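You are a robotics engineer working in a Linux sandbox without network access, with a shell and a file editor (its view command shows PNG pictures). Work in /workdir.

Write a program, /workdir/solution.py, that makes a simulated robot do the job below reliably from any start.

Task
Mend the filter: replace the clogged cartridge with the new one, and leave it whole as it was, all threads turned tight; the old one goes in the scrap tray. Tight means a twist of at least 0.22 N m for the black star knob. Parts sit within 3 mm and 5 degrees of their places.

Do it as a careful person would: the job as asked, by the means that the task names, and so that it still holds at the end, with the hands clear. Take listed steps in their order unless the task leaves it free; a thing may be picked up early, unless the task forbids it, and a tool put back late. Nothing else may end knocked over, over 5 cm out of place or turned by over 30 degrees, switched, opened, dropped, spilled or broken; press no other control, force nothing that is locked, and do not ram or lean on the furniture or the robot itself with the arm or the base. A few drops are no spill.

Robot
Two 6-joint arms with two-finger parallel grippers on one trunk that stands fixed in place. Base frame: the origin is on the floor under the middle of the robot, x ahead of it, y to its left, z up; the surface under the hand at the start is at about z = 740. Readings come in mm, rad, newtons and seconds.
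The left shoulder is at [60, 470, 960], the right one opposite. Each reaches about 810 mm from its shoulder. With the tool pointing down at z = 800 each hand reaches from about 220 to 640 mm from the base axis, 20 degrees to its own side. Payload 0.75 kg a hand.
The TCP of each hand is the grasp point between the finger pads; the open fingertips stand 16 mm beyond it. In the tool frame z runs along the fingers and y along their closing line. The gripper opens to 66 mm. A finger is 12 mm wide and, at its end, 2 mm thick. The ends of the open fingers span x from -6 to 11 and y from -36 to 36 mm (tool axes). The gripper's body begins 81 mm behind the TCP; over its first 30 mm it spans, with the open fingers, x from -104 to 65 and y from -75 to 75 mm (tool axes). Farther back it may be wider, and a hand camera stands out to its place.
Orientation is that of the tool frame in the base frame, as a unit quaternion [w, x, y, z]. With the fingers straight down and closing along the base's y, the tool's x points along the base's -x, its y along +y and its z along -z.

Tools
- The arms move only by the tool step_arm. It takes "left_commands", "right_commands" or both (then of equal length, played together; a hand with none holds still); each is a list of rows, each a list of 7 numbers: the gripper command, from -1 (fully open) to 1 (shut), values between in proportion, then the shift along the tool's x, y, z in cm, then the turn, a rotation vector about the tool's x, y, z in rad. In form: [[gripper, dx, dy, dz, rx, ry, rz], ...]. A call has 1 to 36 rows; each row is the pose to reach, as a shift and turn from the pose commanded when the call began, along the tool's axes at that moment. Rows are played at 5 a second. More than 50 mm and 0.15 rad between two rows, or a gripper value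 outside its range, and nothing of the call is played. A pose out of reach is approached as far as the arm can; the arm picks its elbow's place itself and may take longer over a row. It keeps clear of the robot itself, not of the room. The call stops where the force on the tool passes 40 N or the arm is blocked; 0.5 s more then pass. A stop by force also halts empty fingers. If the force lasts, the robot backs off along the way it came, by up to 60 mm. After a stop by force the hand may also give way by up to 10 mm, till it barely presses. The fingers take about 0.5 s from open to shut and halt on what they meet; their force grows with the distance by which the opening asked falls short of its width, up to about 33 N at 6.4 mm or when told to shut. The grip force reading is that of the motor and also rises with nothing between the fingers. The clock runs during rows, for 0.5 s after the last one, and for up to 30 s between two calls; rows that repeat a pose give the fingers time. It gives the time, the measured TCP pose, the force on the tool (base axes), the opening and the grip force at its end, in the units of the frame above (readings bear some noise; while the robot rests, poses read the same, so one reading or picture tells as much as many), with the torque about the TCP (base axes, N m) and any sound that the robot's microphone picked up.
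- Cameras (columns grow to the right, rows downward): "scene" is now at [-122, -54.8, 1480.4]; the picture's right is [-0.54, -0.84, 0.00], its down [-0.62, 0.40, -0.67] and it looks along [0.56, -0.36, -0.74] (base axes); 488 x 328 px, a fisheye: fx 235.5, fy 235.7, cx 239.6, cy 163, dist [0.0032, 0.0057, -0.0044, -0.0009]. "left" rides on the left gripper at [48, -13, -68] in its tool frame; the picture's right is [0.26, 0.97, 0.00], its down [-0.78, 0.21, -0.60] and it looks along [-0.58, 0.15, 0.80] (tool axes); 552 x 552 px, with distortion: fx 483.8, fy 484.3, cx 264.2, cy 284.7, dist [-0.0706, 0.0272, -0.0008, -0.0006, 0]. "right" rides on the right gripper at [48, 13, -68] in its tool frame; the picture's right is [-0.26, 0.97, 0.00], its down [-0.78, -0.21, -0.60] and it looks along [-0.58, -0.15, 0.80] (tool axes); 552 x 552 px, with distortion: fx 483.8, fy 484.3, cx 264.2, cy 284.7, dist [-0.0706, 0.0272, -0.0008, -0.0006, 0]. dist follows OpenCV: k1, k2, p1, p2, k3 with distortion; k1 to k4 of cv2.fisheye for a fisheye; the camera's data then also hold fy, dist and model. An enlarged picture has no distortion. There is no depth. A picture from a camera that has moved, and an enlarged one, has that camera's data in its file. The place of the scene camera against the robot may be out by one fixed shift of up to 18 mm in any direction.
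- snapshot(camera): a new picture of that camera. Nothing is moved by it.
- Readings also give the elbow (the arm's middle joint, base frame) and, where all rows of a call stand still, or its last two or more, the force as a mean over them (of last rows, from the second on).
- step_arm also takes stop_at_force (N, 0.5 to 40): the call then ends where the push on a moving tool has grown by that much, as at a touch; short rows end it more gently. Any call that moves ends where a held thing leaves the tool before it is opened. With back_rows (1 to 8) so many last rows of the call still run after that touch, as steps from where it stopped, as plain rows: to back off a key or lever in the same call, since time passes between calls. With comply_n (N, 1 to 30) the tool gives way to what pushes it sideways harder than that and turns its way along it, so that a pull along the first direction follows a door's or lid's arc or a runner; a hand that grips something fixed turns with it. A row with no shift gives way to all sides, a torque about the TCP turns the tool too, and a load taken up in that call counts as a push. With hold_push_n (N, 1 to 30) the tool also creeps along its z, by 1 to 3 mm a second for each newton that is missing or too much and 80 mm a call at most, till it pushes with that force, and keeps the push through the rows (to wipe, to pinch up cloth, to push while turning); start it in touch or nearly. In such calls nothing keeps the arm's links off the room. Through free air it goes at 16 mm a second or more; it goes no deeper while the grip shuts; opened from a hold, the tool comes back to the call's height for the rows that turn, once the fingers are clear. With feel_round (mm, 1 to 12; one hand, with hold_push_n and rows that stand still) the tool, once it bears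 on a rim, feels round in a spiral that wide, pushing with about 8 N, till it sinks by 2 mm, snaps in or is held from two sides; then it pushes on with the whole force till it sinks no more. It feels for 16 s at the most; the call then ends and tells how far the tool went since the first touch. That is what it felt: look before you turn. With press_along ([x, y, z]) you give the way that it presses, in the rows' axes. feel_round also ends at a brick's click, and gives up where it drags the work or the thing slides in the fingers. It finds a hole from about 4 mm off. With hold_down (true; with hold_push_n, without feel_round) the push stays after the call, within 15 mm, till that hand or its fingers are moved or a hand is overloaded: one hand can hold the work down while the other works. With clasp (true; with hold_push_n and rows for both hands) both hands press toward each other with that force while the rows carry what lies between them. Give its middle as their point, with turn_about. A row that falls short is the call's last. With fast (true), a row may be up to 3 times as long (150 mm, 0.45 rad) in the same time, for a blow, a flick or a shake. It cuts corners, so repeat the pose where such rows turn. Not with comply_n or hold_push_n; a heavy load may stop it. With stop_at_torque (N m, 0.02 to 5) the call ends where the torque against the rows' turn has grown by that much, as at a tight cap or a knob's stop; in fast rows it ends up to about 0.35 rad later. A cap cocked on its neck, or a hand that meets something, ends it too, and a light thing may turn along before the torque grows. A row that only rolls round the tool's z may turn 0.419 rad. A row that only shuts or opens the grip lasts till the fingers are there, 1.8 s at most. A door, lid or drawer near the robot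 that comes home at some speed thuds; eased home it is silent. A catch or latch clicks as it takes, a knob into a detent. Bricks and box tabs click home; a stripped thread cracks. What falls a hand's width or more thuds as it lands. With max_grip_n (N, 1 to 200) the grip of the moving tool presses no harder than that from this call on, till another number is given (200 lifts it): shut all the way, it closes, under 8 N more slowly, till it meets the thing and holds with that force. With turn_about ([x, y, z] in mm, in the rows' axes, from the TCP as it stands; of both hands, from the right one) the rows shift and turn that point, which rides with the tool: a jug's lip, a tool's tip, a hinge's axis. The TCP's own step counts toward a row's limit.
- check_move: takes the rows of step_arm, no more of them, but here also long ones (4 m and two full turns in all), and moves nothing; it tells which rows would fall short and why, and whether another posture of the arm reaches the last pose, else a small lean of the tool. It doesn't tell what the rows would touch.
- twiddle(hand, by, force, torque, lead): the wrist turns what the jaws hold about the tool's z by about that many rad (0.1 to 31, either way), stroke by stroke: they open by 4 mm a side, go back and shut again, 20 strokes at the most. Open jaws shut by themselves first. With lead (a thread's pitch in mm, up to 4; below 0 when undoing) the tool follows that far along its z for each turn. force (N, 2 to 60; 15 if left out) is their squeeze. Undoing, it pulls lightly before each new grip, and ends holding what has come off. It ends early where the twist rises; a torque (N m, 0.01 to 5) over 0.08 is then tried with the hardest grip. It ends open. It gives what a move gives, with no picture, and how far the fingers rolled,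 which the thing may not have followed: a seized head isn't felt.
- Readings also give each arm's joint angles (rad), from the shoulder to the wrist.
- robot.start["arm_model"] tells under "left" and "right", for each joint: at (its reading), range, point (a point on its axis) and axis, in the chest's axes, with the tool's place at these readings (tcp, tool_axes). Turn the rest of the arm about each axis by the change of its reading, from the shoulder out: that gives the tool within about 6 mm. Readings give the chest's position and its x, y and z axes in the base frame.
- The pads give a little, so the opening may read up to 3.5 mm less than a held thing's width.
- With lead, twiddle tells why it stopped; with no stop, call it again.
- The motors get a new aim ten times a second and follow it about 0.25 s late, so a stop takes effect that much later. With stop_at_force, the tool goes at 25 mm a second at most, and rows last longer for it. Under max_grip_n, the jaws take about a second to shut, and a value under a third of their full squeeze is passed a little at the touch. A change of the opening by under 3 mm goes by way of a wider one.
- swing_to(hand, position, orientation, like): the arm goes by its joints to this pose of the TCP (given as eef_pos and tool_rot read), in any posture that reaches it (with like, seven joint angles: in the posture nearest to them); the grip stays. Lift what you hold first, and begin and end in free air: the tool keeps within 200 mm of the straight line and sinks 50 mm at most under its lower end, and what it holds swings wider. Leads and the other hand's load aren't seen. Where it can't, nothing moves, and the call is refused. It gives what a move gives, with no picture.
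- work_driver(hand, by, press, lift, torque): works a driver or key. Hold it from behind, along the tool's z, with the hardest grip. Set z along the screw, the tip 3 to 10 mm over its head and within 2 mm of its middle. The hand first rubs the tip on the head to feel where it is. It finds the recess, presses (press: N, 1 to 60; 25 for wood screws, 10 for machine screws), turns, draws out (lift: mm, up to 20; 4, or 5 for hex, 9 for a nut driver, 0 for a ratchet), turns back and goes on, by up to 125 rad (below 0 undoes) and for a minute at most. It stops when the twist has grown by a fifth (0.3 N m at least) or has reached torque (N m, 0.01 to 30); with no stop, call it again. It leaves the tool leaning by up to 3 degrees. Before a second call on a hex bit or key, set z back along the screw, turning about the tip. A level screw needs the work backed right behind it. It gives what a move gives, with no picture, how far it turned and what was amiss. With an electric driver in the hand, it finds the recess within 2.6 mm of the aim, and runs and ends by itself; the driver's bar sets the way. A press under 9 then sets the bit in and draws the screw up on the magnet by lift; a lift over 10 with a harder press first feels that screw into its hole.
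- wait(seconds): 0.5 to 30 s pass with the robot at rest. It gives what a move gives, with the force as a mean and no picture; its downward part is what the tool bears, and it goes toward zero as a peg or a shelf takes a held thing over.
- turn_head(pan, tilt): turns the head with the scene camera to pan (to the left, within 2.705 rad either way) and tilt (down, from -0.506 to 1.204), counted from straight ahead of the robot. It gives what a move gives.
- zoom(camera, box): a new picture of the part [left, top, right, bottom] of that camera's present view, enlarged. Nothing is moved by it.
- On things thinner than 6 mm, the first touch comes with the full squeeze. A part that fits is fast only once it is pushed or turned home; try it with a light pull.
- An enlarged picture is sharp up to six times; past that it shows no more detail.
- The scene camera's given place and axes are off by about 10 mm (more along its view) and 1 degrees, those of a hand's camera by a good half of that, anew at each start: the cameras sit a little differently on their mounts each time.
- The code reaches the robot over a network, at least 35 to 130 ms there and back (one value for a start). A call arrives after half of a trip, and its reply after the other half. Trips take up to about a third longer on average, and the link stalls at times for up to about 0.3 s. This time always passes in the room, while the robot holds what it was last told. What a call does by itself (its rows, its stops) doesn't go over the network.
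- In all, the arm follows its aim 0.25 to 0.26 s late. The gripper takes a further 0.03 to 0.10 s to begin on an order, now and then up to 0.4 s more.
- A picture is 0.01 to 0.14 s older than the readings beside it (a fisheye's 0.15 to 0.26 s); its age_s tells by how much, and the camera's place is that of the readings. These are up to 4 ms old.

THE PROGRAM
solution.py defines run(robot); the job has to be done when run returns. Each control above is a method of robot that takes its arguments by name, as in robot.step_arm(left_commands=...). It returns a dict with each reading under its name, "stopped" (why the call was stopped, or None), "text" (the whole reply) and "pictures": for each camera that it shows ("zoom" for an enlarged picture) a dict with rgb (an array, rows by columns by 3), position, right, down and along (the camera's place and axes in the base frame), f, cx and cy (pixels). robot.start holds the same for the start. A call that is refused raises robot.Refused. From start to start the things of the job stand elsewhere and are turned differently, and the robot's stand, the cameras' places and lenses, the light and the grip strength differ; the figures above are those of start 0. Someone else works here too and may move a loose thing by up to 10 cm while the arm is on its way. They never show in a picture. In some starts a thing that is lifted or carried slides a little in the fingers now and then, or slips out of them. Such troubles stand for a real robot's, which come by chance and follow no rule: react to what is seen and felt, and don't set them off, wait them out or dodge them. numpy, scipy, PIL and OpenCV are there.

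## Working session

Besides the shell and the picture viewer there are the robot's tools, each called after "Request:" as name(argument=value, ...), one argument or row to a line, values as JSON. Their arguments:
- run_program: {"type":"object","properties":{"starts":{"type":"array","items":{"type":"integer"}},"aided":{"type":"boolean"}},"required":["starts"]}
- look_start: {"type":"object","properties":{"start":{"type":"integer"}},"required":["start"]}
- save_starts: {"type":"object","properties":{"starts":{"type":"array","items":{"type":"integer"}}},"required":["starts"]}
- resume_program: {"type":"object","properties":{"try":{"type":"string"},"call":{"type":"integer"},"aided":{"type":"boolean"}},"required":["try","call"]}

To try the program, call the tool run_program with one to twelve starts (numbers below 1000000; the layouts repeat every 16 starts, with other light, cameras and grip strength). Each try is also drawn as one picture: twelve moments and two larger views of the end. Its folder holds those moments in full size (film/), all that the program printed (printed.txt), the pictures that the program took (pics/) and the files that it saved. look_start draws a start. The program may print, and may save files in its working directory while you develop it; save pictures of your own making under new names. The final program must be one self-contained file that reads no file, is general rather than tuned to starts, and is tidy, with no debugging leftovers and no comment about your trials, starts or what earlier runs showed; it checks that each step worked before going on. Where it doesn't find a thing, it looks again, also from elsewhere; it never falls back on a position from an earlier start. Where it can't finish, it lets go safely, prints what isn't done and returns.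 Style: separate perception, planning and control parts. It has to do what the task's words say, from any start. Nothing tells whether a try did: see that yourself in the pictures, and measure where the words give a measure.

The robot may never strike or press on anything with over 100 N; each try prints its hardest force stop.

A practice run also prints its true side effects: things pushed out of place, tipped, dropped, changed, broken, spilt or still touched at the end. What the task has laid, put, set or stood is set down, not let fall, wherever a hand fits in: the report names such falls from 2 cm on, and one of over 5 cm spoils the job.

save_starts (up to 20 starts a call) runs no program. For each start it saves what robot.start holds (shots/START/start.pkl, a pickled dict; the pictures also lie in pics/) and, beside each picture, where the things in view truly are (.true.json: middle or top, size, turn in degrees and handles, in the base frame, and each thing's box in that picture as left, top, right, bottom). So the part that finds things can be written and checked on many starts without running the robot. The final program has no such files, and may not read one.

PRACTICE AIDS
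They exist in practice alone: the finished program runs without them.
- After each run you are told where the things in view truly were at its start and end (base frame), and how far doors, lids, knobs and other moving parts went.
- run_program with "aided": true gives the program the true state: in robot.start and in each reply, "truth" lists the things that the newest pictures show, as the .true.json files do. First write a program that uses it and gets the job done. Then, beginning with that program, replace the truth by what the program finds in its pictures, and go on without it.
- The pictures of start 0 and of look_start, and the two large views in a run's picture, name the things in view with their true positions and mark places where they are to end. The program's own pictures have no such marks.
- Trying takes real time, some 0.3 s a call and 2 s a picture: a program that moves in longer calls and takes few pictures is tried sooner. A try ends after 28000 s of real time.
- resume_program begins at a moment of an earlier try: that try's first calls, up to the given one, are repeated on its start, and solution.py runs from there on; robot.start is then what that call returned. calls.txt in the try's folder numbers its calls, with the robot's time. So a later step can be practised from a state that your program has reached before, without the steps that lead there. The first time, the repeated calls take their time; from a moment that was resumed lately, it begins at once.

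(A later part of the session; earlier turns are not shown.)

```bash
cd /workdir; cat src/e_plan.py
```

```text
# =====================================================================================
# Planning
# =====================================================================================

REACH = 591.0            # from the shoulder to the wrist
UPPER_ARM, FOREARM = 306.0, 300.0
HAND_LENGTH = 200.0      # from the wrist to the TCP
OPEN = 66.0              # the full opening of the fingers
HOVER = 45.0             # a hand looks at a part from this far over its grasp
OVER_LOOSE_THINGS = TABLE + 103
STROKE = 0.8             # the hood's dome leaves the fingers room to turn a knob this far
FACINGS = np.arange(-180, 180, 7.5) * DEG
PITCHES = np.arange(0, 41, 5) * DEG
PINCH = np.array([3.5, 0, 9])     # where in the tool frame a fallen part is held
STAND_OFF = 55.0         # a hand looks at a fallen part from this far behind its grasp


class Trouble(Exception):
    """A step could not be done."""


class NoWay(Trouble):
    """A move was not begun, since the arm cannot make it."""


class Bench:
    """What is known of the things on the table."""

    def __init__(self):
        self.parts = filter_parts()
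        self.housing = Thing("housing", HOUSING)
        self.tray = Thing("scrap tray", TRAY)
        self.leaflet = Thing("leaflet", LEAFLET)
        self.robot_plate = Thing("robot", ROBOT_PLATE, np.eye(4))
        self.overview = self.bare = None

    def things(self, *without):
        everything = [self.housing, self.tray, self.leaflet, self.robot_plate, *self.parts.values()]
        return [thing for thing in everything if thing.pose is not None and thing not in without]

    def seat_of(self, part):
        return self.housing.pose @ shift(0, part.aside, part.seat)

    def is_fitted(self, part):
        if part.pose is None:
            return False
        x, y, z = apply(inv(self.seat_of(part)), part.pose[:3, 3])
        return np.hypot(x, y) < 6 and -10 < z < 4

    def settled(self, part):
        """The part's pose, set on the table or the seat that it is known to rest on."""
        rise = TABLE + (part.seat if self.is_fitted(part) and not part.aside else 0) - part.pose[2, 3]
        return shift(z=rise if abs(rise) < 3.5 else 0) @ part.pose

    def landmark(self):
        """The filter as one rigid thing, and the things that it stands for."""
        hood = self.parts["hood"]
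        if self.is_fitted(hood):
            return Thing("filter", HOUSING + HOOD.at(z=hood.seat), self.housing.pose), (self.housing, hood)
        return self.housing, (self.housing,)

    def room(self, points, *without):
        """How far each point is from the things."""
        return np.min([thing.shape.distance(apply(inv(thing.pose), points)) for thing in self.things(*without)], 0)

    def ground(self, place, part):
        """The height of what lies under the place."""
        below = np.array([(*place[:2], z) for z in np.arange(place[2], TABLE, -1)] + [(*place[:2], TABLE)])
        return below[np.argmax((self.room(below, part) < 0.5) | (below[:, 2] <= TABLE)), 2]

    def stands_free(self, part):
        """Whether the part stands upright on the table with room all round it."""
        points = apply(part.pose, part.shape.corners)
        return tilt_of(part.pose) < DEG and part.pose[2, 3] < TABLE + 3.5 and self.room(points, part).min() > 20

    def is_in_tray(self, part):
        x, y, z = apply(inv(self.tray.pose), part.middle())
        return abs(x) < 35 and abs(y) < 55 and z < 50

    def gap_under(self, part, where):
        """How far the part at this pose is from resting on something; below zero it would be sunk in."""
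        if norm(gap(where, self.seat_of(part))[:3]) < 6:
            return 0.0
        points = apply(where, part.whole.corners)
        return min(self.room(points, part).min(), points[:, 2].min() - TABLE)

    def is_bare(self, points):
        pixels = self.overview.pixels_of(points)
        column, row = np.moveaxis(np.clip(pixels, 0, self.overview.size - 1).astype(int), -1, 0)
        return self.overview.shows(pixels) & self.bare[row, column]


def hand_points(opening):
    """Points on the fingers, the gripper's body, the camera and the wrist, in the tool frame."""
    points = [(x, side * (opening / 2 + y), 16 - back)
              for back in (0, 13, 26, 39, 52, 74, 97) for side in (-1, 1) for y in (0, 2 + 0.445 * back)
              for x in np.linspace(max(-2 - 0.365 * back, -25), min(9 + 0.2 * back, 23), 3)]
    body = np.mgrid[-104:65:7j, -75:75:6j, -111:-81:2j].reshape(3, -1).T
    camera = np.mgrid[25:90:3j, -45:45:4j, -81:-50:2j].reshape(3, -1).T
    wrist = np.mgrid[-45:45:2j, -45:45:2j, -240:-160:2j].reshape(3, -1).T
    return np.vstack([points, body, camera, wrist])


OPEN_HAND = hand_points(OPEN)
PITCHED_HANDS = [hand_pose((0, 0, 0), 0.0, pitch * DEG) for pitch in range(-65, 76, 3)]


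def clearance(bench, hands, points, *without):
    """For each pose of the hand, the least distance of its points from the things and the table."""
    placed = np.array([apply(hand, points) for hand in hands])
    return np.minimum(bench.room(placed, *without), placed[..., 2] - TABLE).min(1)


def wrist_angles(shoulder, hands):
    """For each pose: the wrist's place from the shoulder, the forearm's roll, and the wrist's bend and roll."""
    y_axes, z_axes = hands[:, :3, 1], hands[:, :3, 2]
    wrists = hands[:, :3, 3] - HAND_LENGTH * z_axes - shoulder
    stretch = norm(wrists, axis=1)
    slope = np.arcsin(wrists[:, 2] / stretch) - np.arccos(
        np.clip((FOREARM ** 2 + stretch ** 2 - UPPER_ARM ** 2) / (2 * FOREARM * stretch), -1, 1))
    outward = unit(wrists * [1, 1, 0])
    forearms = np.cos(slope)[:, None] * outward + np.sin(slope)[:, None] * UP
    level, hinges = np.cross(UP, outward), unit(np.cross(forearms, z_axes))

    def angle(start, end, axis):
        return np.arctan2((np.cross(start, end) * axis).sum(1), (start * end).sum(1))

    return wrists, angle(level, hinges, forearms), angle(forearms, z_axes, hinges), angle(hinges, y_axes, z_axes)


def posture_costs(shoulder, hands):
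    """How awkward each pose is for the arm; infinite where it is out of reach."""
    wrists, forearm_roll, bend, roll = wrist_angles(shoulder, np.array(hands))
    stretch = norm(wrists, axis=1)
    costs = (0.5 * (np.maximum(stretch - 540, 0) / 50) ** 2 + 0.2 * roll ** 2 + 0.3 * forearm_roll ** 2
             + (np.maximum(np.abs(bend - 1.25) - 0.6, 0) / 0.25) ** 2)
    beyond = ((stretch > REACH) | (norm(wrists[:, :2], axis=1) < 150) | (np.abs(roll) > 2.8)
              | (np.abs(forearm_roll) > 2.1) | (bend < 0.3) | (bend > 2.08))
    return np.where(beyond, np.inf, costs)


def least_pitch(arm, position, yaw):
    """The most upright pose with this place and facing that the arm reaches with ease."""
    hands = [hand_pose(position, yaw, pitch) for pitch in PITCHES]
    return hands[np.argmin(posture_costs(arm.shoulder, hands) + 1.5 * PITCHES)]


def lift_over(bench, part, foot):
    """How far the hand has to rise from a grasp at this place to be free to leave."""
    clear = OVER_LOOSE_THINGS + 8
    if norm(foot[:2] - bench.housing.pose[:2, 3]) < 90:
        clear = max(clear, TABLE + part.entry + 15, TABLE + 145 * (not part.is_round))
    return max(clear - foot[2], HOVER)


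def grasp_costs(bench, arm, part, foot, pitch, facings=FACINGS):
    """The cost of each facing for holding the part with its foot at this place."""
    hands = np.array([hand_pose(foot + UP * part.grip, yaw, pitch) for yaw in facings])
    costs = np.maximum(posture_costs(arm.shoulder, hands),
                       posture_costs(arm.shoulder, shift(z=lift_over(bench, part, foot)) @ hands))
    within = np.isfinite(costs)
    if within.any():
        room = clearance(bench, hands[within], hand_points(part.opening), part)
        costs[within] += np.where(room < 1.5, np.inf, np.maximum(14 - room, 0) / 6)
    return costs


@dataclass
class Hold:
    """How an arm takes a part; for a carry also where it brings it, and facing which way."""
    cost: float = np.inf
    arm: object = None
    pitch: float = 0.0
    facing: float = 0.0
    target: np.ndarray = None
    last_facing: float = 0.0


def cheapest(holds):
    return min(holds, key=lambda hold: hold.cost, default=Hold())


def plan_turning(bench, arms, knob):
    """The hold with which a knob on its stud can be turned to both sides."""
    holds = []
    for arm in arms:
        for pitch in PITCHES[:7]:
            costs = np.max([grasp_costs(bench, arm, knob, knob.pose[:3, 3], pitch, FACINGS + end)
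                            for end in (-STROKE / 2, 0, STROKE / 2)], 0)
            holds.append(Hold(costs.min() + 1.5 * (pitch > 0) + 3 * pitch, arm, pitch, FACINGS[costs.argmin()]))
    return cheapest(holds)


def plan_carry(bench, arms, part, targets):
    """The best way to bring the part to one of the (cost, pose) that targets(arm) offers."""
    holds = []
    for arm in [arm for arm in arms if arm.held is part] or arms:
        offers = targets(arm)
        for pitch in [pitch_of(arm.pose)] if arm.held is part else PITCHES:
            if cheapest(holds).cost < 2.5 * pitch:
                break
            if arm.held is part:
                facings, first = np.array([facing(arm.pose)]), np.zeros(1)
            else:
                facings, first = FACINGS, grasp_costs(bench, arm, part, part.pose[:3, 3], pitch)
            for extra, target in offers if np.isfinite(first.min()) else ():
                if part.is_round:
                    last = grasp_costs(bench, arm, part, target[:3, 3], pitch)
                    cost, yaws = first.min() + last.min(), (facings[first.argmin()], FACINGS[last.argmin()])
                else:
                    # Seen from its long side, the hood shows both its holes.
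                    ends = wrap(facings + yaw_of(target) - yaw_of(part.pose))
                    both = (first + grasp_costs(bench, arm, part, target[:3, 3], pitch, ends)
                            + 2.5 * wrap(facings - yaw_of(part.pose), np.pi) ** 2)
                    cost, yaws = both.min(), (facings[both.argmin()], ends[both.argmin()])
                holds.append(Hold(cost + extra + 2.5 * pitch, arm, pitch, yaws[0], target, yaws[1]))
    return cheapest(holds)


def spots_aside(bench, part, shoulders, wanted=70.0):
    """A few (cost, pose) on the bare table, with the wanted room and handy for these shoulders."""
    grid = np.mgrid[260:560:20, -440:441:20, TABLE:TABLE + 1].reshape(3, -1).T
    yaw = yaw_of(bench.housing.pose)
    outline = ring(part.radius, 0, 12)[:, :3] if part.is_round else apply(spin(yaw), frame(36, 71, 0)[::4, :3])
    room = bench.room(grid[:, None] + outline + UP * 5, part).min(1)
    bare = bench.is_bare(grid[:, None] + np.vstack([outline / 2, outline + 25 * unit(outline)])).mean(1)
    costs = norm(grid - part.pose[:3, 3], axis=1) / 140 + np.maximum(wanted - room, 0) / 25
    for shoulder in shoulders:
        costs += np.maximum(norm((grid - shoulder)[:, :2], axis=1) - 440, 0) / 100
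    costs[(room < 25) | (bare < 0.95)] = np.inf
    spots = []
    while len(spots) < 4 and np.isfinite(costs.min()):
        best = costs.argmin()
        spots.append((costs[best], standing(grid[best], yaw)))
        costs[norm(grid - grid[best], axis=1) < 50] = np.inf
    return spots


def plan_views(bench, arms, place, busy, earlier=()):
    """A few (arm, pose) for a clear look at the place, from another side than the earlier cameras."""
    views = []
    targets = place + ring(12, 0, 6)[:, :3]
    for arm in arms:
        hands = np.array([hand_pose(place, yaw, pitch * DEG) for yaw in FACINGS[::2] for pitch in (-30, -15, 0, 12)])
        cameras = hands @ arm.mount
        sights = cameras[:, :3, 2]
        drops = cameras[:, 2, 3] - np.array([apply(hand, OPEN_HAND)[:, 2].min() for hand in hands])
        distances = np.maximum((OVER_LOOSE_THINGS + 5 + drops - place[2]) / -sights[:, 2], 200)
        eyes = place - sights * distances[:, None]
        hands[:, :3, 3] += eyes - cameras[:, :3, 3]
        costs = posture_costs(arm.shoulder, hands) + 1.0 * (arm is not busy) + 3 * np.abs(sights[:, 2] + 0.88)
        for camera in earlier:
            costs += np.maximum(sights @ unit(place - camera[:3, 3]) - 0.7, 0) * 15
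        for i in np.flatnonzero(np.isfinite(costs)):
            hidden = np.any([thing.shape.hides(apply(inv(thing.pose), targets), apply(inv(thing.pose), eyes[i]))
                             for thing in bench.things()], 0)
            if clearance(bench, [hands[i]], OPEN_HAND)[0] > 15:
                views.append((-costs[i] - 6 * hidden.mean(), arm, hands[i]))
    return [view[1:] for view in best_first(views)[:12]]


def hidden_places(bench, near):
    """Places from which to look over all of the table that the scene camera does not show bare."""
    cell = np.mgrid[-70:71:14, -70:71:14, :1].reshape(3, -1).T
    grid = np.mgrid[240:620:150, -525:526:150, TABLE:TABLE + 1].reshape(3, -1).T
    return sorted((place + UP * 10 for place in grid if bench.is_bare(place + cell).mean() < 0.98),
                  key=lambda place: norm(place - near))


@dataclass
class Regrasp:
    """How an arm takes a fallen part, at this height along its axis, and how it puts it down."""
    cost: float = np.inf
    arm: object = None
    pick: np.ndarray = None
    height: float = 0.0
    width: float = 0.0
    is_square: bool = True    # whether the fingers close across the part's axis
    opening: float = 0.0
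    short: float = 0.0
    put: np.ndarray = None

    def behind(self, part, distance):
        """The hand's pose this far behind the grasp, for the part as it now lies."""
        return pinching(apply(part.pose, UP * self.height), self.pick) @ shift(z=-distance)


def pinching(point, hand):
    """The hand, moved so that the point lies between its fingertips."""
    return pose(point, hand[:3, :3]) @ pose(-PINCH)


def reach_costs(arm, hands):
    """Posture costs that cover the way in along the fingers and the way up."""
    return np.max([posture_costs(arm.shoulder, ends)
                   for ends in (hands, hands @ shift(z=-STAND_OFF), shift(z=90) @ hands)], 0)


def pinches(arms, part):
    """The ways in which the arms reach a fallen part: square across a waist, or else anyhow round its middle."""
    leans = [(0, 0)] + [(way, lean) for way in range(0, 360, 15) for lean in (10, 20, 30, 35, 40, 45)]
    hands = np.array([pose(rotation=turn(heading(way * DEG) * lean * DEG)) @ hand_pose((0, 0, 0), yaw * DEG)
                      for way, lean in leans for yaw in range(0, 360, 10)])
    skews = np.abs(hands[:, :3, 1] @ part.pose[:3, 2])
    extents = np.ptp(hands[:, :3, 1] @ apply(part.pose, part.whole.corners).T, axis=1)
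    kinds = [(np.flatnonzero(skews < 0.15), height, np.full(len(hands), width), 3 * index + 4 * skews, True)
             for index, (middle, width) in enumerate(part.waists)
             for height in {middle, part.height - middle if part.reversible else middle}]
    kinds.append((np.flatnonzero((skews >= 0.15) & (extents < 50))[::3], part.height / 2, extents,
                  4 + 4 * np.minimum(skews, 1 - skews), False))
    for chosen, height, widths, extras, is_square in kinds:
        picks = np.reshape([pinching(apply(part.pose, UP * height), hand) for hand in hands[chosen]], (-1, 4, 4))
        for arm in arms:
            for cost, pick, width in zip(reach_costs(arm, picks) + extras[chosen], picks, widths[chosen]):
                if np.isfinite(cost):
                    yield Regrasp(cost, arm, pick, height, width, is_square)


def ways_to_put(part, regrasp):
    """The two best (cost, pose) for putting the part down, less the place and the facing."""
    hands = np.array([pose(rotation=regrasp.pick[:3, :3]), *PITCHED_HANDS[:len(PITCHED_HANDS) * regrasp.is_square]])
    grip, rises = inv(regrasp.pick) @ part.pose, hands[:, 2, :3]
    tilts = np.arccos(np.clip(rises @ grip[:3, 2], -1, 1)) / DEG
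    if part.reversible:
        tilts = np.minimum(tilts, 180 - tilts)
    hands[:, 2, 3] = -(apply(grip, part.whole.corners) @ rises.T).min(0)
    room = hands[:, 2, 3] + (OPEN_HAND @ rises.T - 3 * (OPEN_HAND[:, 2:] < -40)).min(0)
    costs = np.full(len(hands), np.inf)
    costs[0] = 40
    for rank, (low, high) in enumerate(part.rests):
        if rank == 0 or high + 12 < tilt_of(part.pose) / DEG:
            rests = (tilts >= low) & (tilts <= high) & (room > -1.5) & regrasp.is_square
            costs[rests] = (10 * rank + (tilts - low) / 6 + np.maximum(5 - room, 0) / 4)[rests]
    return [(costs[i], hands[i]) for i in np.argsort(costs)[:2] if np.isfinite(costs[i])]


def pick_room(bench, part, regrasp):
    """The cost of what stands in the way of the pick, the best opening, and how far the fingers stop short."""
    if part.whole.distance(apply(inv(part.pose) @ regrasp.pick, hand_points(regrasp.width + 5))).min() < -1:
        return np.inf, 0.0, 0.0
    choices = []
    for spare, short in ((18, 0), (9, 0), (9, 4)):
        opening = min(regrasp.width + spare, OPEN)
        swept = np.vstack([hand_points(opening) - UP * back for back in (short, 12, 25)] + [OPEN_HAND - UP * STAND_OFF])
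        points = apply(regrasp.pick, swept)
        room = min(bench.room(points, part).min(), np.min(points[:, 2] - TABLE + 2 * (swept[:, 2] > 0)))
        if room > -2.5:
            choices.append((max(7 - room, 0) / 2 + 25 * max(-room, 0) + (18 - spare) / 6 + 2 * short, opening, short))
        if room > 7 or room < -9:
            break
    return min(choices, default=(np.inf, 0.0, 0.0))


def put_place(bench, part, arm, hand, spots):
    """The cost and the pose of the best spot and facing for a hand that puts the part down."""
    hands = np.reshape([pose(spot[:3, 3]) @ spin(yaw) @ hand for _, spot in spots for yaw in FACINGS[::2]], (-1, 4, 4))
    costs = reach_costs(arm, hands) + np.repeat([cost for cost, _ in spots], len(FACINGS[::2])) / 2
    swept = np.vstack([OPEN_HAND, OPEN_HAND - UP * STAND_OFF])
    for i in np.argsort(costs)[:np.isfinite(costs).sum()]:
        if bench.room(apply(hands[i], swept), part).min() > 15:
            return costs[i], hands[i]
    return np.inf, None


def plan_righting(bench, arms, part):
    """The regrasp that brings a fallen part nearest to standing upright in a free place."""
    spots = {arm: spots_aside(bench, part, [arm.shoulder], 130) for arm in arms}
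    options = [(regrasp.cost + cost, regrasp, hand) for regrasp in pinches([a for a in arms if spots[a]], part)
               for cost, hand in ways_to_put(part, regrasp)]
    best, tried = Regrasp(), 0
    for cost, regrasp, hand in sorted(options, key=lambda option: option[0]):
        if cost > best.cost or tried > 40 and np.isfinite(best.cost):
            break
        extra, opening, short = pick_room(bench, part, regrasp)
        if cost + extra < best.cost:
            tried += 1
            last, put = put_place(bench, part, regrasp.arm, hand, spots[regrasp.arm])
            if cost + extra + last < best.cost:
                best = replace(regrasp, cost=cost + extra + last, opening=opening, short=short, put=put)
    return best


def rest_of(arm):
    return hand_pose((260, arm.side * 520, 1020), 0.0, pitch_of(arm.pose) if arm.held else 0.0)


def plan_route(bench, arm, goal):
    """Poses that lead the hand up, across and down to the goal."""
    start, points = arm.pose, hand_points(max(arm.width, arm.opening))
    if arm.held:
        points = np.vstack([points, apply(arm.grip, arm.held.shape.corners)])

    def raised(hand, level):
        return shift(z=max(level - apply(hand, points)[:, 2].min(), 0)) @ hand

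    step = gap(goal, start)
    if norm(step[:2]) < 25 and norm(step[3:]) < 0.3:
        return [shift(z=max(start[2, 3], goal[2, 3]) - end[2, 3]) @ end for end in (start, goal)] + [goal]
    # The hand swivels the way that does not wind up its wrist.
    outward = [np.arctan2(*(apply(end, -UP * HAND_LENGTH) - arm.shoulder)[1::-1]) for end in (start, goal)]
    yaw = np.mean([way + wrap(facing(end) - way) for way, end in zip(outward, (start, goal))])
    pitch = (pitch_of(start) + pitch_of(goal)) / 2
    routes = []
    for detour, lean in ((0, pitch), (0, 0), (0.4, 0), (0.8, 0)):
        for level in np.arange(OVER_LOOSE_THINGS, TABLE + 250, 8):
            up, over = raised(start, level), raised(goal, level)
            halfway = (1 - detour) * (up + over)[:3, 3] / 2 + detour * rest_of(arm)[:3, 3]
            middle = raised(hand_pose(halfway, yaw, lean), level)
            count = int(norm(gap(middle, up)[:3]) / 18 + norm(step[3:]) / 0.3) + 2
            across = [up, *between(up, middle, count), *between(middle, over, count)]
            reached = np.isfinite(posture_costs(arm.shoulder, shift(z=-12) @ np.array(across)))
            if reached.all() or level == OVER_LOOSE_THINGS:
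                room = clearance(bench, across, points, arm.held).min()
                if room >= 16 and reached.all():
                    return [up, middle, over, goal]
                if room >= 4:
                    routes.append((min(room, 16) - 20 * np.mean(~reached) - 2 * detour, [up, middle, over, goal]))
    if not routes:
        raise NoWay(f"there is no clear way for the {arm.name} hand")
    return best_first(routes)[0][1]
```

```bash
cd /workdir; cat src/f_arm.py
```

```text
# =====================================================================================
# Control: one arm
# =====================================================================================

SIDES = {"left": 1, "right": -1}
JOINTS = [0, 1, 3, 4, 5, 6]
NOMINAL_MOUNT = {"left": pose((47.6, -12.7, -68.3), turn([-0.54397, -0.41916, 1.26430])),
                 "right": pose((47.6, 12.7, -68.3), turn([-0.44883, -0.58271, 1.75925]))}


class Kinematics:
    def __init__(self, model, chest):
        self.at = np.array(model["at"])[JOINTS]
        self.limits = np.array(model["range"])[JOINTS]
        self.points = np.array(model["point"])[JOINTS] + chest
        self.axes = unit(np.array(model["axis"])[JOINTS])
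        self.tool = pose(np.add(model["tcp"], chest), turn(rotvec_of(np.transpose(model["tool_axes"]))))
        self.shoulder = self.points[1]

    def forward(self, angles):
        """The tool's pose, its Jacobian, and a point on each joint."""
        link, axes, points = np.eye(4), [], []
        for axis, point, rotation in zip(self.axes, self.points, turn(self.axes * (angles - self.at)[:, None])):
            axes.append(link[:3, :3] @ axis)
            points.append(apply(link, point))
            link = link @ pose(point - rotation @ point, rotation)
        tool, axes, points = link @ self.tool, np.array(axes), np.array(points)
        return tool, np.r_[np.cross(axes, tool[:3, 3] - points).T, axes.T], points

    def inverse(self, goal, angles):
        for _ in range(30):
            tool, jacobian, _ = self.forward(angles)
            step = np.linalg.lstsq(jacobian, gap(goal, tool), rcond=1e-7)[0]
            size = np.abs(step).max()
            angles = angles + step * min(1, 0.3 / max(size, 1e-9))
            angles[2] = max(angles[2], 0.3)
            if size < 1e-5:
                break
        return angles


class ErrorField:
    """How the hand's true pose differs from its reading: a Gaussian process over the arm's postures.

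    It holds offsets of the joints, of the arm's foot and of the camera, and a small part that
    varies from posture to posture.
    """

    SCALES = np.r_[[0.5 * DEG] * 3, [2.4 * DEG] * 3, [7.0] * 3, [0.25 * DEG] * 2, 0.7 * DEG, [0.5] * 3, [0.3 * DEG] * 3]
    LOCAL = spread(0.45, 0.45, 0.45, 0.14, 0.14, 0.14)
    NOISE = spread(0.12, 0.12, 0.12, 0.05, 0.05, 0.04)
    SLIP = spread(4, 4, 4, 1.2, 1.2, 1.2)       # the error of a sighting that has caught the wrong edges

    def __init__(self, kinematics):
        self.kinematics = kinematics
        self.postures, self.features, self.errors, self.noises = [], [], [], []
        self.factor = self.weights = None

    def _features(self, angles):
        tool, jacobian, _ = self.kinematics.forward(angles)
        foot = adjoint(pose((400, 0, TABLE) - tool[:3, 3]))
        return np.c_[jacobian, foot, np.kron(np.eye(2), tool[:3, :3])] * self.SCALES

    def _kernel(self, postures, features):
        """Covariance between the errors at these postures and those that were observed."""
        apart = ((np.array(postures)[:, None] - np.array(self.postures)) ** 2).sum(2)
        return np.vstack(features) @ np.vstack(self.features).T + np.kron(np.exp(-apart / 0.6), self.LOCAL)

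    def observe(self, angles, error, doubt):
        self.postures.append(angles)
        self.features.append(self._features(angles))
        self.errors.append(error)
        self.noises.append(doubt + self.NOISE)
        matrix = self._kernel(self.postures, self.features)
        for i, noise in enumerate(self.noises):
            matrix[6 * i:6 * i + 6, 6 * i:6 * i + 6] += noise
        self.factor = cho_factor(matrix)
        self.weights = cho_solve(self.factor, np.concatenate(self.errors))

    def distrust(self):
        """Let the next observation outweigh all earlier ones."""
        self.noises = [noise + self.SLIP for noise in self.noises]

    def mean(self, angles):
        return self._kernel([angles], [self._features(angles)]) @ self.weights if self.errors else np.zeros(6)

    def doubt(self, angles):
        features = self._features(angles)
        doubt = features @ features.T + self.LOCAL + self.NOISE
        if self.errors:
            kernel = self._kernel([angles], [features])
            doubt -= kernel @ cho_solve(self.factor, kernel.T)
        return doubt


class Arm:
    """Moves one hand to true poses, in spite of friction in the joints and errors in the readings.

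    A joint only moves once its command leads it by a certain angle, which differs with the
    direction and the load. Paths are commanded with that lead.
    """

    STIFFNESS = np.array([43, 265, 227, 10.4, 37, 10.4]) * 1000

    def __init__(self, robot, name):
        self.robot, self.name, self.side = robot, name, SIDES[name]
        self.kinematics = Kinematics(robot.start["arm_model"][name], np.array(robot.start["chest position"]))
        self.field = ErrorField(self.kinematics)
        self.mount = NOMINAL_MOUNT[name]
        self.opening = OPEN
        self.held = None          # the part in the fingers
        self.grip = None          # its pose in the tool frame
        self.held_width = 0.0
        self.read(robot.start)
        self.command = self.reading
        self.adrift = True        # whether the commanded pose is only roughly known

    # ---- state

    def read(self, reply):
        w, x, y, z = reply[self.name + "_tool_rot"]
        self.reading = pose(reply[self.name + "_eef_pos"], Rotation.from_quat([x, y, z, w]).as_matrix())
        self.joints = list(reply[self.name + "_joint angles"])
        self.angles = self.kinematics.inverse(self.reading, np.array(self.joints)[JOINTS])
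        self.width = reply[self.name + "_width"]
        self.force = np.array(reply[self.name + "_ft_force"])
        self.torque = np.array(reply[self.name + "_wrist_torque"])
        self.stopped, self.clock = reply["stopped"], reply["clock"]
        if self.held:
            self.held.pose = self.pose @ self.grip

    @property
    def pose(self):
        return nudged(self.reading, self.field.mean(self.angles))

    @property
    def shoulder(self):
        """The shoulder's place, corrected as the wrist's is."""
        wrist = (0, 0, -HAND_LENGTH)
        return self.kinematics.shoulder + apply(self.pose, wrist) - apply(self.reading, wrist)

    def angles_for(self, goal, near):
        """Joint readings at which the hand truly has this pose."""
        for _ in range(2):
            aim = nudged(goal, -self.field.mean(near))
            near = self.kinematics.inverse(aim, near)
        low, high = self.kinematics.limits.T
        if norm(gap(aim, self.kinematics.forward(near)[0])) > 1 or (near < low).any() or (near > high).any():
            raise NoWay(f"the {self.name} arm cannot reach {np.round(goal[:3, 3])}")
        return near

    def look(self):
        picture = Picture(self.robot.snapshot(camera=self.name)["pictures"][self.name])
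        picture.camera = self.pose @ self.mount
        picture.cover_fingers(self.mount, self.width)
        return picture

    # ---- moving

    def _leads(self, angles, push=0.0):
        """The leads at which the joints begin to move backwards and forwards; push is downward, in N."""
        _, jacobian, points = self.kinematics.forward(angles)
        upper, fore = norm(points[2, :2] - points[1, :2]), norm(points[4, :2] - points[2, :2])
        shoulder = 12.3 + 0.09 * upper + 0.047 * fore
        leads = np.array([[-3.1, -shoulder, -15, -2.8, -4.4, -4.1], [2.5, -3.2, 2.2, 3.7, 5.3, 3.6]]) / 1000
        give, load = jacobian[2] / self.STIFFNESS, self.held.weight if self.held else 0.0
        return leads + give * (load - push) + np.outer([-0.4, 0.4], np.abs(give) * load)

    def send(self, rows, **options):
        """Command rows of (pose as it would be read, opening)."""
        for first in range(0, len(rows), 36):
            part = rows[first:first + 36]
            steps = [[1 - 2 * opening / OPEN, *(untwist(inv(self.command) @ goal) * [0.1, 0.1, 0.1, 1, 1, 1])]
                     for goal, opening in part]
            self.read(self.robot.step_arm(**{self.name + "_commands": np.round(steps, 5).tolist()}, **options))
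            self.command, self.opening = part[-1]
            if self.stopped:
                self.command, self.adrift = self.reading, True
                return

    def rows_along(self, start, path, openings, push=0.0):
        """Rows that lead the joints from start through the angles of the path."""
        marks = np.array([start, *path])
        ways = np.zeros(6)
        rows = []
        for i, (angles, opening) in enumerate(zip(marks, [self.opening, *openings])):
            ahead = marks[min(i + 1, len(path))] - marks[max(i - 1, 0)]
            ways = np.where(np.abs(ahead) > 4e-4, np.sign(ahead), ways)
            low, high = self._leads(angles, push * i / len(path))
            rows.append(((low + high) / 2 + ways * (high - low) / 2 * (0.8 if i == 0 else 1) + angles, opening))
        rows += [rows[-1], rows[-1], ((low + high) / 2 + angles, opening)]
        result, before = [], self.command
        for angles, opening in rows:
            goal = self.kinematics.forward(angles)[0]
            step = gap(goal, before)
            count = int(max(norm(step[:3]) / 48, norm(step[3:]) / 0.146)) + 1
            result += [(stop, opening) for stop in between(before, goal, count)]
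            before = goal
        return result

    def move(self, *goals, pace=30.0, opening=None, push=0.0, **options):
        """Go along straight lines through the true poses, at most pace mm a row."""
        if self.adrift:
            self.swing(self.kinematics.forward(self.angles + self._leads(self.angles).mean(0))[0], like=self.joints)
        path, here, angles = [], self.pose, self.angles
        for goal in goals:
            step = gap(goal, here)
            for stop in between(here, goal, int(max(norm(step[:3]) / pace, norm(step[3:]) / 0.125)) + 1):
                angles = self.angles_for(stop, angles)
                path.append(angles)
            here = goal
        openings = [self.opening if opening is None else opening] * len(path)
        self.send(self.rows_along(self.angles, path, openings, push), **options)

    def settle(self, goal, tolerance, **options):
        """Move to the goal, and again until the hand lies within the tolerance of it."""
        aim = goal
        for attempt in range(4):
            self.move(aim, **options)
            miss = gap(goal, self.pose)[:3]
            if self.stopped or norm(miss * [1, 1, 0.5]) <= tolerance:
                break
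            if attempt:
                aim = pose(0.6 * miss) @ aim

    def strokes(self, middle, count, way, pitch_of_thread, opening, **options):
        """Turn what stands under the hand: shut, turn, open, turn back. way is 1 for clockwise.

        middle is the hand's pose halfway through a stroke; it begins and ends at a stroke's start.
        """
        climb = -way * pitch_of_thread * STROKE / (2 * np.pi)
        if abs(pitch_of(middle)) < DEG:
            cycle = [(0, 0, 0), (0.5, 0, 0), (1, 0, 0), (1, 0, 0), (1, 1, opening), (0.5, 1, opening), (0, 1, opening)]
            rows = [(self.command @ shift(z=-climb * (stroke + done)) @ spin(way * STROKE * part), width)
                    for stroke in range(count) for part, done, width in cycle]
            for first in range(0, len(rows), 35):
                self.send(rows[first:first + 35], **options)
                if self.stopped:
                    break
            return
        sweep = [0, 0, *np.linspace(0, 1, 7), 1]
        cycle = [(part, part, 0) for part in sweep] + [(1 - part, 1, opening) for part in sweep]
        path, angles = [], self.angles
        for stroke in range(count):
            for part, done, _ in cycle:
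                hand = nudged(middle, np.array([0, 0, climb * (stroke + done), 0, 0, way * STROKE * (0.5 - part)]))
                angles = self.angles_for(hand, angles)
                path.append(angles)
        self.send(self.rows_along(path[0], path, [width for _, _, width in cycle] * count), **options)

    def twist_on(self, angle):
        """Turn the command clockwise about the upright through the TCP; gives the twist that is felt."""
        upright = self.pose[2, :3]
        self.send([(self.command @ pose(rotation=turn(-upright * angle)), self.opening)] * 2)
        return self.torque[2]

    def set_opening(self, opening, **options):
        self.send([(self.command, opening)] * 2, **options)

    def swing(self, goal, **options):
        """Go to a pose by the joints, which also makes the commanded pose known."""
        x, y, z, w = Rotation.from_matrix(goal[:3, :3]).as_quat()
        self.read(self.robot.swing_to(hand=self.name, position=goal[:3, 3].tolist(), orientation=[w, x, y, z],
                                      **options))
        self.command, self.adrift = goal, bool(self.stopped)

    # ---- learning where the hand truly is

    def locate(self, picture, landmark, others=(), loose=np.zeros((6, 6))):
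        """Correct the hand's pose by a landmark in its picture; loose is the doubt of the landmark's pose.

        Gives the landmark's pose as the corrected hand sees it, or None if it was not seen well.
        """
        to_mark = adjoint(inv(landmark.pose) @ pose(self.pose[:3, 3]))
        doubt = to_mark @ self.field.doubt(self.angles) @ to_mark.T
        _, fit = sight(picture, landmark.shape, landmark.pose, 2 * doubt + loose, others)
        if fit.count >= 200 and fit.share < 0.76:
            # So full a view should fit better, unless earlier sightings have misled.
            slip = to_mark @ ErrorField.SLIP @ to_mark.T
            _, freer = sight(picture, landmark.shape, landmark.pose, 2 * doubt + loose + slip, others, tries=16)
            if freer.share > fit.share + 0.1:
                fit = freer
                self.field.distrust()
        if fit.share < 0.55 or fit.count < 50 or fit.surprise > 25:
            return None
        noise = inv(to_mark.T @ fit.information @ to_mark + inv(spread(30, 30, 30, 10, 10, 10)))
        noise += inv(to_mark) @ loose @ inv(to_mark).T
        self.field.observe(self.angles, gap(landmark.pose @ inv(self.mount @ fit.placed), self.reading), noise)
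        picture.camera = self.pose @ self.mount
        return picture.camera @ fit.placed

    def see_grip(self, picture):
        """Measure how the held part lies in the fingers; it may have slid or swung."""
        to_part = adjoint(inv(self.grip))
        doubt = to_part @ spread(1.2, 0.7, 1.2, 0.8, 1.5, 1.5) @ to_part.T
        swung = to_part @ spread(3, 0.8, 3, 1, 8, 2) @ to_part.T
        fit, *slid = (search(picture, self.held.shape, inv(self.mount) @ pose(-drop * self.pose[2, :3]) @ self.grip, how)
                      for drop, how in ((0, doubt), (3, doubt), (6, doubt), (9, doubt), (12, doubt), (3, swung)))
        if max(map(Fit.merit, slid)) > fit.merit() + 0.08:
            fit = max(slid, key=Fit.merit)
        if fit.merit() > 0.4:
            self.grip = self.mount @ fit.placed
        self.held.pose = self.pose @ self.grip
        return fit.merit() > 0.4


class Head:
    """The scene camera, turned to the table; correction removes the error of its given pose."""

    def __init__(self, robot):
        self.robot = robot
        robot.turn_head(pan=0.0, tilt=0.93)
        self.wide = Picture(robot.snapshot(camera="scene")["pictures"]["scene"])
        self.correction = np.eye(4)

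    def view(self, place=(420, 0, TABLE), half=480.0):
        """An enlarged picture of the table round the place."""
        corners = np.array(place) + np.array([(x, y, 0) for x in (-0.4, 0.4) for y in (-1, 1)]) * half
        pixels = self.wide.pixels_of(apply(inv(self.correction), corners))
        low, high = np.maximum(pixels.min(0), 0), np.minimum(pixels.max(0), self.wide.size - 1)
        box = [int(edge) for edge in (*low, *high)]
        picture = Picture(self.robot.zoom(camera="scene", box=box)["pictures"]["zoom"])
        picture.camera = self.correction @ picture.camera
        return picture
```

```bash
cd /workdir; sed -n 1,290p src/g_job.py
```

```text
# =====================================================================================
# Control: the job
# =====================================================================================

THREAD_PITCH = 1.25
FINAL_TWIST = 0.45       # N m as read; the joint's friction takes about 0.05 of it
ATTEMPTS = 12
FAINT, SURE = 0.2, 0.4   # merits of a sighting that is worth a second look, and of one that ends a search


class Lost(Exception):
    """A thing is not where it was thought to be."""

    def __init__(self, thing, how):
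        super().__init__(f"the {thing.name} {how}")
        self.thing = thing


class Job:
    def __init__(self, robot):
        self.robot = robot
        self.bench = Bench()
        self.arms = [Arm(robot, name) for name in SIDES]
        self.head = None
        self.busy = None          # the arm that is away from its rest

    # ---- getting about

    def check(self, arm):
        """After a move: is the part still held, and did the hand get through?"""
        part = arm.held
        if part and (arm.width < 0.6 * arm.held_width or "left the tool" in (arm.stopped or "")):
            arm.held = None
            raise Lost(part, "slipped out of the fingers")
        if arm.stopped:
            raise Trouble(f"the {arm.name} hand was {arm.stopped}")

    def move(self, arm, *goals, **options):
        arm.move(*goals, **options)
        self.check(arm)

    def travel(self, arm, goal, opening=None):
        if self.busy is not arm:
            self.withdraw()
        self.busy = arm
        self.move(arm, *plan_route(self.bench, arm, goal), pace=40, opening=opening)

    def withdraw(self):
        if self.busy:
            self.travel(self.busy, rest_of(self.busy))
            self.busy = None

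    # ---- looking

    def look(self, arm):
        """A picture from the hand. It also corrects the hand's pose, and that of a held part."""
        picture = arm.look()
        if arm.held:
            arm.see_grip(picture)
        landmark, itself = self.bench.landmark()
        arm.locate(picture, landmark, self.bench.things(*itself))
        if arm.held:
            arm.held.pose = arm.pose @ arm.grip
        return picture

    def spot(self, arm, part):
        """Look at a part that is not held and note where it is."""
        picture, others = self.look(arm), self.bench.things(part)
        fitted = self.bench.is_fitted(part)
        doubt = spread(part.doubt, part.doubt, 1.0, 0.8, 0.8, 0.1 if part.is_round else part.doubt)
        if fitted:
            doubt = spread(1.0, 1.0, 2.5, 1, 1, 0.1 if part.is_round else 1)
        where, fit = sight(picture, part.shape, self.bench.settled(part), doubt, others)
        if fit.merit() < 0.45:
            raise Lost(part, "is not where it was")
        part.pose, part.doubt = standing(where[:2, 3], yaw_of(where), where[2, 3]), 2.5

    def take_overview(self):
        self.withdraw()
        self.bench.overview = self.head.view()
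        self.bench.bare = table_mask(self.bench.overview)[0]
        return self.bench.overview

    def find_tray(self):
        for _ in range(3):
            tray = find_tray(self.take_overview())
            if tray is not None:
                self.bench.tray.pose = tray
                return
        raise Trouble("the scrap tray cannot be found")

    def view(self, place, earlier=()):
        """A hand's picture of the place, from another side than the earlier ones; None if no hand gets there."""
        for arm, hand in plan_views(self.bench, self.arms, place, self.busy, [each.camera for each in earlier]):
            with suppress(NoWay):
                self.travel(arm, hand, OPEN)
                return self.look(arm)
        return None

    def examine(self, part, place):
        """Look for the part round the place; what seems to be it has to hold up from a second side."""
        bench = self.bench
        picture = self.view(place)
        if picture is None:
            return 0.0, None
        scrutinies = [Scrutiny(picture, part, clue, bench) for clue in [place, *clues(picture, part, bench)[:2]]]
        candidates = best_first(sum((scrutiny.candidates() for scrutiny in scrutinies), []))[:4]
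        if not candidates or candidates[0][0] < FAINT:
            return 0.0, None
        middle = apply(candidates[0][1], UP * part.height / 2)
        pictures = [picture] if norm(middle - place) < 50 else []
        for _ in range(2 - len(pictures)):
            pictures += filter(None, [self.view(middle, pictures)])
        scrutinies = [Scrutiny(each, part, middle, bench) for each in pictures or [picture]]
        return agree_on(scrutinies, candidates + scrutinies[-1].candidates())

    def find(self, part):
        """Search for a part: where the scene camera shows something, where it was, then all over the table."""
        bench = self.bench
        seat = bench.seat_of(part)
        last = (seat if part.pose is None else part.pose)[:3, 3]
        # The part may have fallen into its place, so the hands keep clear of that.
        part.pose = None if part is bench.parts["new"] and bench.is_fitted(bench.parts["old"]) else shift(z=12) @ seat
        self.find_tray()
        places = [*clues(bench.overview, part, bench)[:3], apply(seat, UP * part.height / 2), *hidden_places(bench, last)]
        found = []
        for place in places:
            found = best_first([*found, self.examine(part, place)])
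            if found[0][0] > SURE:
                break
        merit, where = found[0]
        if merit < FAINT:
            raise Trouble(f"the {part.name} cannot be found")
        if part.reversible and where[2, 2] < 0:
            where = where @ pose(UP * part.height, turn([np.pi, 0, 0]))
        foot = apply(where, UP * part.height / 2) - UP * part.height / 2
        part.pose = standing(foot, yaw_of(where), foot[2]) if tilt_of(where) < 6 * DEG else where
        part.doubt = 4.0

    def recover(self, lost):
        print(f"Looking again: {lost}.")
        if lost.thing is self.bench.tray:
            self.find_tray()
        else:
            self.find(lost.thing)

    def survey(self):
        """Find the filter, the tray, the leaflet and the new cartridge, and calibrate both hands."""
        bench = self.bench
        for arm in self.arms:
            arm.swing(rest_of(arm))
        self.head = Head(self.robot)
        for place, half in (((420, 0, TABLE), 480), ((400, 0, TABLE), 300), ((420, 200, TABLE), 300),
                            ((420, -200, TABLE), 300)):
            seen = find_filter(self.head.view(place, half))
            if seen is not None:
                break
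        else:
            raise Trouble("the filter cannot be found")
        self.place_filter(standing(seen[:2, 3], yaw_of(seen)), seen)
        self.survey_surroundings()
        for arm in self.arms:
            self.calibrate(arm, anchor=arm is self.arms[0])
        self.survey_surroundings()
        self.find(bench.parts["new"])

    def place_filter(self, where, seen):
        """Note that the filter, which the scene camera shows at `seen`, truly stands at `where`."""
        bench = self.bench
        self.head.correction = where @ inv(seen) @ self.head.correction
        bench.housing.pose = where
        for key, part in bench.parts.items():
            if key != "new":
                part.pose = where @ shift(0, part.aside, KNOB_TIGHT if part.aside else part.seat)

    def survey_surroundings(self):
        bench = self.bench
        self.find_tray()
        bench.leaflet.pose = find_leaflet(bench.overview, bench.things(bench.leaflet))

    def calibrate(self, arm, anchor):
        """Find the camera's place on the hand, then the hand's true pose. The anchor also fixes the filter's place."""
        bench = self.bench
        middle = bench.housing.pose[:3, 3]
        for ahead, aside in ((-20, 400), (-60, 330), (40, 440)):
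            self.travel(arm, hand_pose(middle + (ahead, arm.side * aside, 185), 0.0, -15 * DEG))
            views = []
            for opening in (40, OPEN):
                arm.set_opening(opening)
                views.append((Picture(self.robot.snapshot(camera=arm.name)["pictures"][arm.name]), arm.width))
            arm.mount, share = find_mount(views, NOMINAL_MOUNT[arm.name])
            if share > 0.6:
                break
        else:
            raise Trouble(f"the {arm.name} camera cannot make out its fingers")
        sightings = 0
        for ahead, aside, up, yaw in ((-60, 150, 220, 60), (0, 140, 185, 90), (-110, 110, 210, 40),
                                      (-20, 170, 230, 80), (-130, 60, 200, 25)):
            self.travel(arm, least_pitch(arm, middle + (ahead, arm.side * aside, up), -arm.side * yaw * DEG))
            landmark, itself = bench.landmark()
            loose = spread(20, 20, 0, 0, 0, 0) * (anchor and not sightings)
            seen = arm.locate(arm.look(), landmark, bench.things(*itself), loose)
            if seen is not None:
                if loose.any():
                    self.place_filter(standing(seen[:2, 3], yaw_of(landmark.pose)), landmark.pose)
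                sightings += 1
                if sightings == 2:
                    return
        raise Trouble(f"the {arm.name} camera cannot make out the filter")

    # ---- taking and leaving parts

    def approach(self, part, hold):
        """Bring the open fingers round the part."""
        arm = hold.arm

        def over(height):
            return hand_pose(part.pose[:3, 3] + UP * (part.grip + height), hold.facing, hold.pitch)

        for _ in range(3):
            self.travel(arm, over(HOVER), OPEN)
            self.spot(arm, part)
            if norm(gap(over(HOVER), arm.pose)[:2]) < 8:
                break
        self.move(arm, over(25), pace=10, opening=part.opening)
        self.move(arm, over(0), pace=7)
        self.centre_on(part, hold)

    def centre_on(self, part, hold):
        arm = hold.arm
        for _ in range(3):
            before = part.pose
            self.spot(arm, part)
            if norm(gap(part.pose, before)[:2]) > 6:
                raise Lost(part, "has been moved")
            goal = hand_pose(part.pose[:3, 3] + UP * part.grip, hold.facing, hold.pitch)
            miss = norm(gap(goal, arm.pose)[:3])
            if miss > 1.3:
                arm.settle(goal, 1.0, pace=4)
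            if miss < 3:
                return

    def grasp(self, arm, part, height, width, tolerance=3.5):
        """Shut the fingers on the part, which is that wide at that height."""
        opening = arm.opening
        arm.set_opening(0)
        if abs(arm.width - width) > tolerance:
            arm.set_opening(opening)
            raise Lost(part, "was not gripped")
        grip = inv(arm.pose) @ part.pose
        arm.held, arm.held_width, arm.grip = part, arm.width, shift(y=-apply(grip, UP * height)[1]) @ grip

    def draw_out(self, arm, part):
        """Lift straight up until the part is free of its guide."""
        rise = TABLE + part.entry + 6 - part.pose[2, 3] if self.bench.is_fitted(part) else 10
        self.move(arm, shift(z=rise) @ arm.pose, pace=6)

    def release(self, arm):
        part, arm.held = arm.held, None
        part.doubt = 3.0
        arm.set_opening(part.opening)
        self.move(arm, shift(z=25) @ arm.pose, pace=7)
        self.move(arm, shift(z=HOVER - 25) @ arm.pose, opening=OPEN)

    @staticmethod
    def hand_for(hold, offset):
        """The hand's pose at which the held part stands upright at this offset from its target."""
        arm = hold.arm
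        yaw = yaw_of(hold.target)
        if arm.held.is_round:
            yaw = hold.last_facing - facing(inv(arm.grip))
        foot = hold.target[:3, 3] + offset
        return standing(foot, yaw, foot[2]) @ inv(arm.grip)

    def set_down(self, part, hold):
        arm, bench = hold.arm, self.bench
        into_tray = hold.target[2, 3] > TABLE + 1
        self.travel(arm, self.hand_for(hold, UP * (75 if into_tray else 30)))
        self.look(arm)
        if into_tray and has_left(self.head.view(bench.tray.pose[:3, 3], 250), bench.tray):
            raise Lost(bench.tray, "is not where it was")
        self.move(arm, self.hand_for(hold, UP * 25), self.hand_for(hold, UP * 8), pace=12)
        self.move(arm, self.hand_for(hold, UP * -1), pace=3, push=0.5)
        self.release(arm)
        part.pose = standing(part.pose[:2, 3], yaw_of(part.pose), hold.target[2, 3])
        self.spot(arm, part)

    def insert(self, part, hold):
        """Lower the part onto its guide; where it meets the guide's top instead, lift it and try beside."""
```

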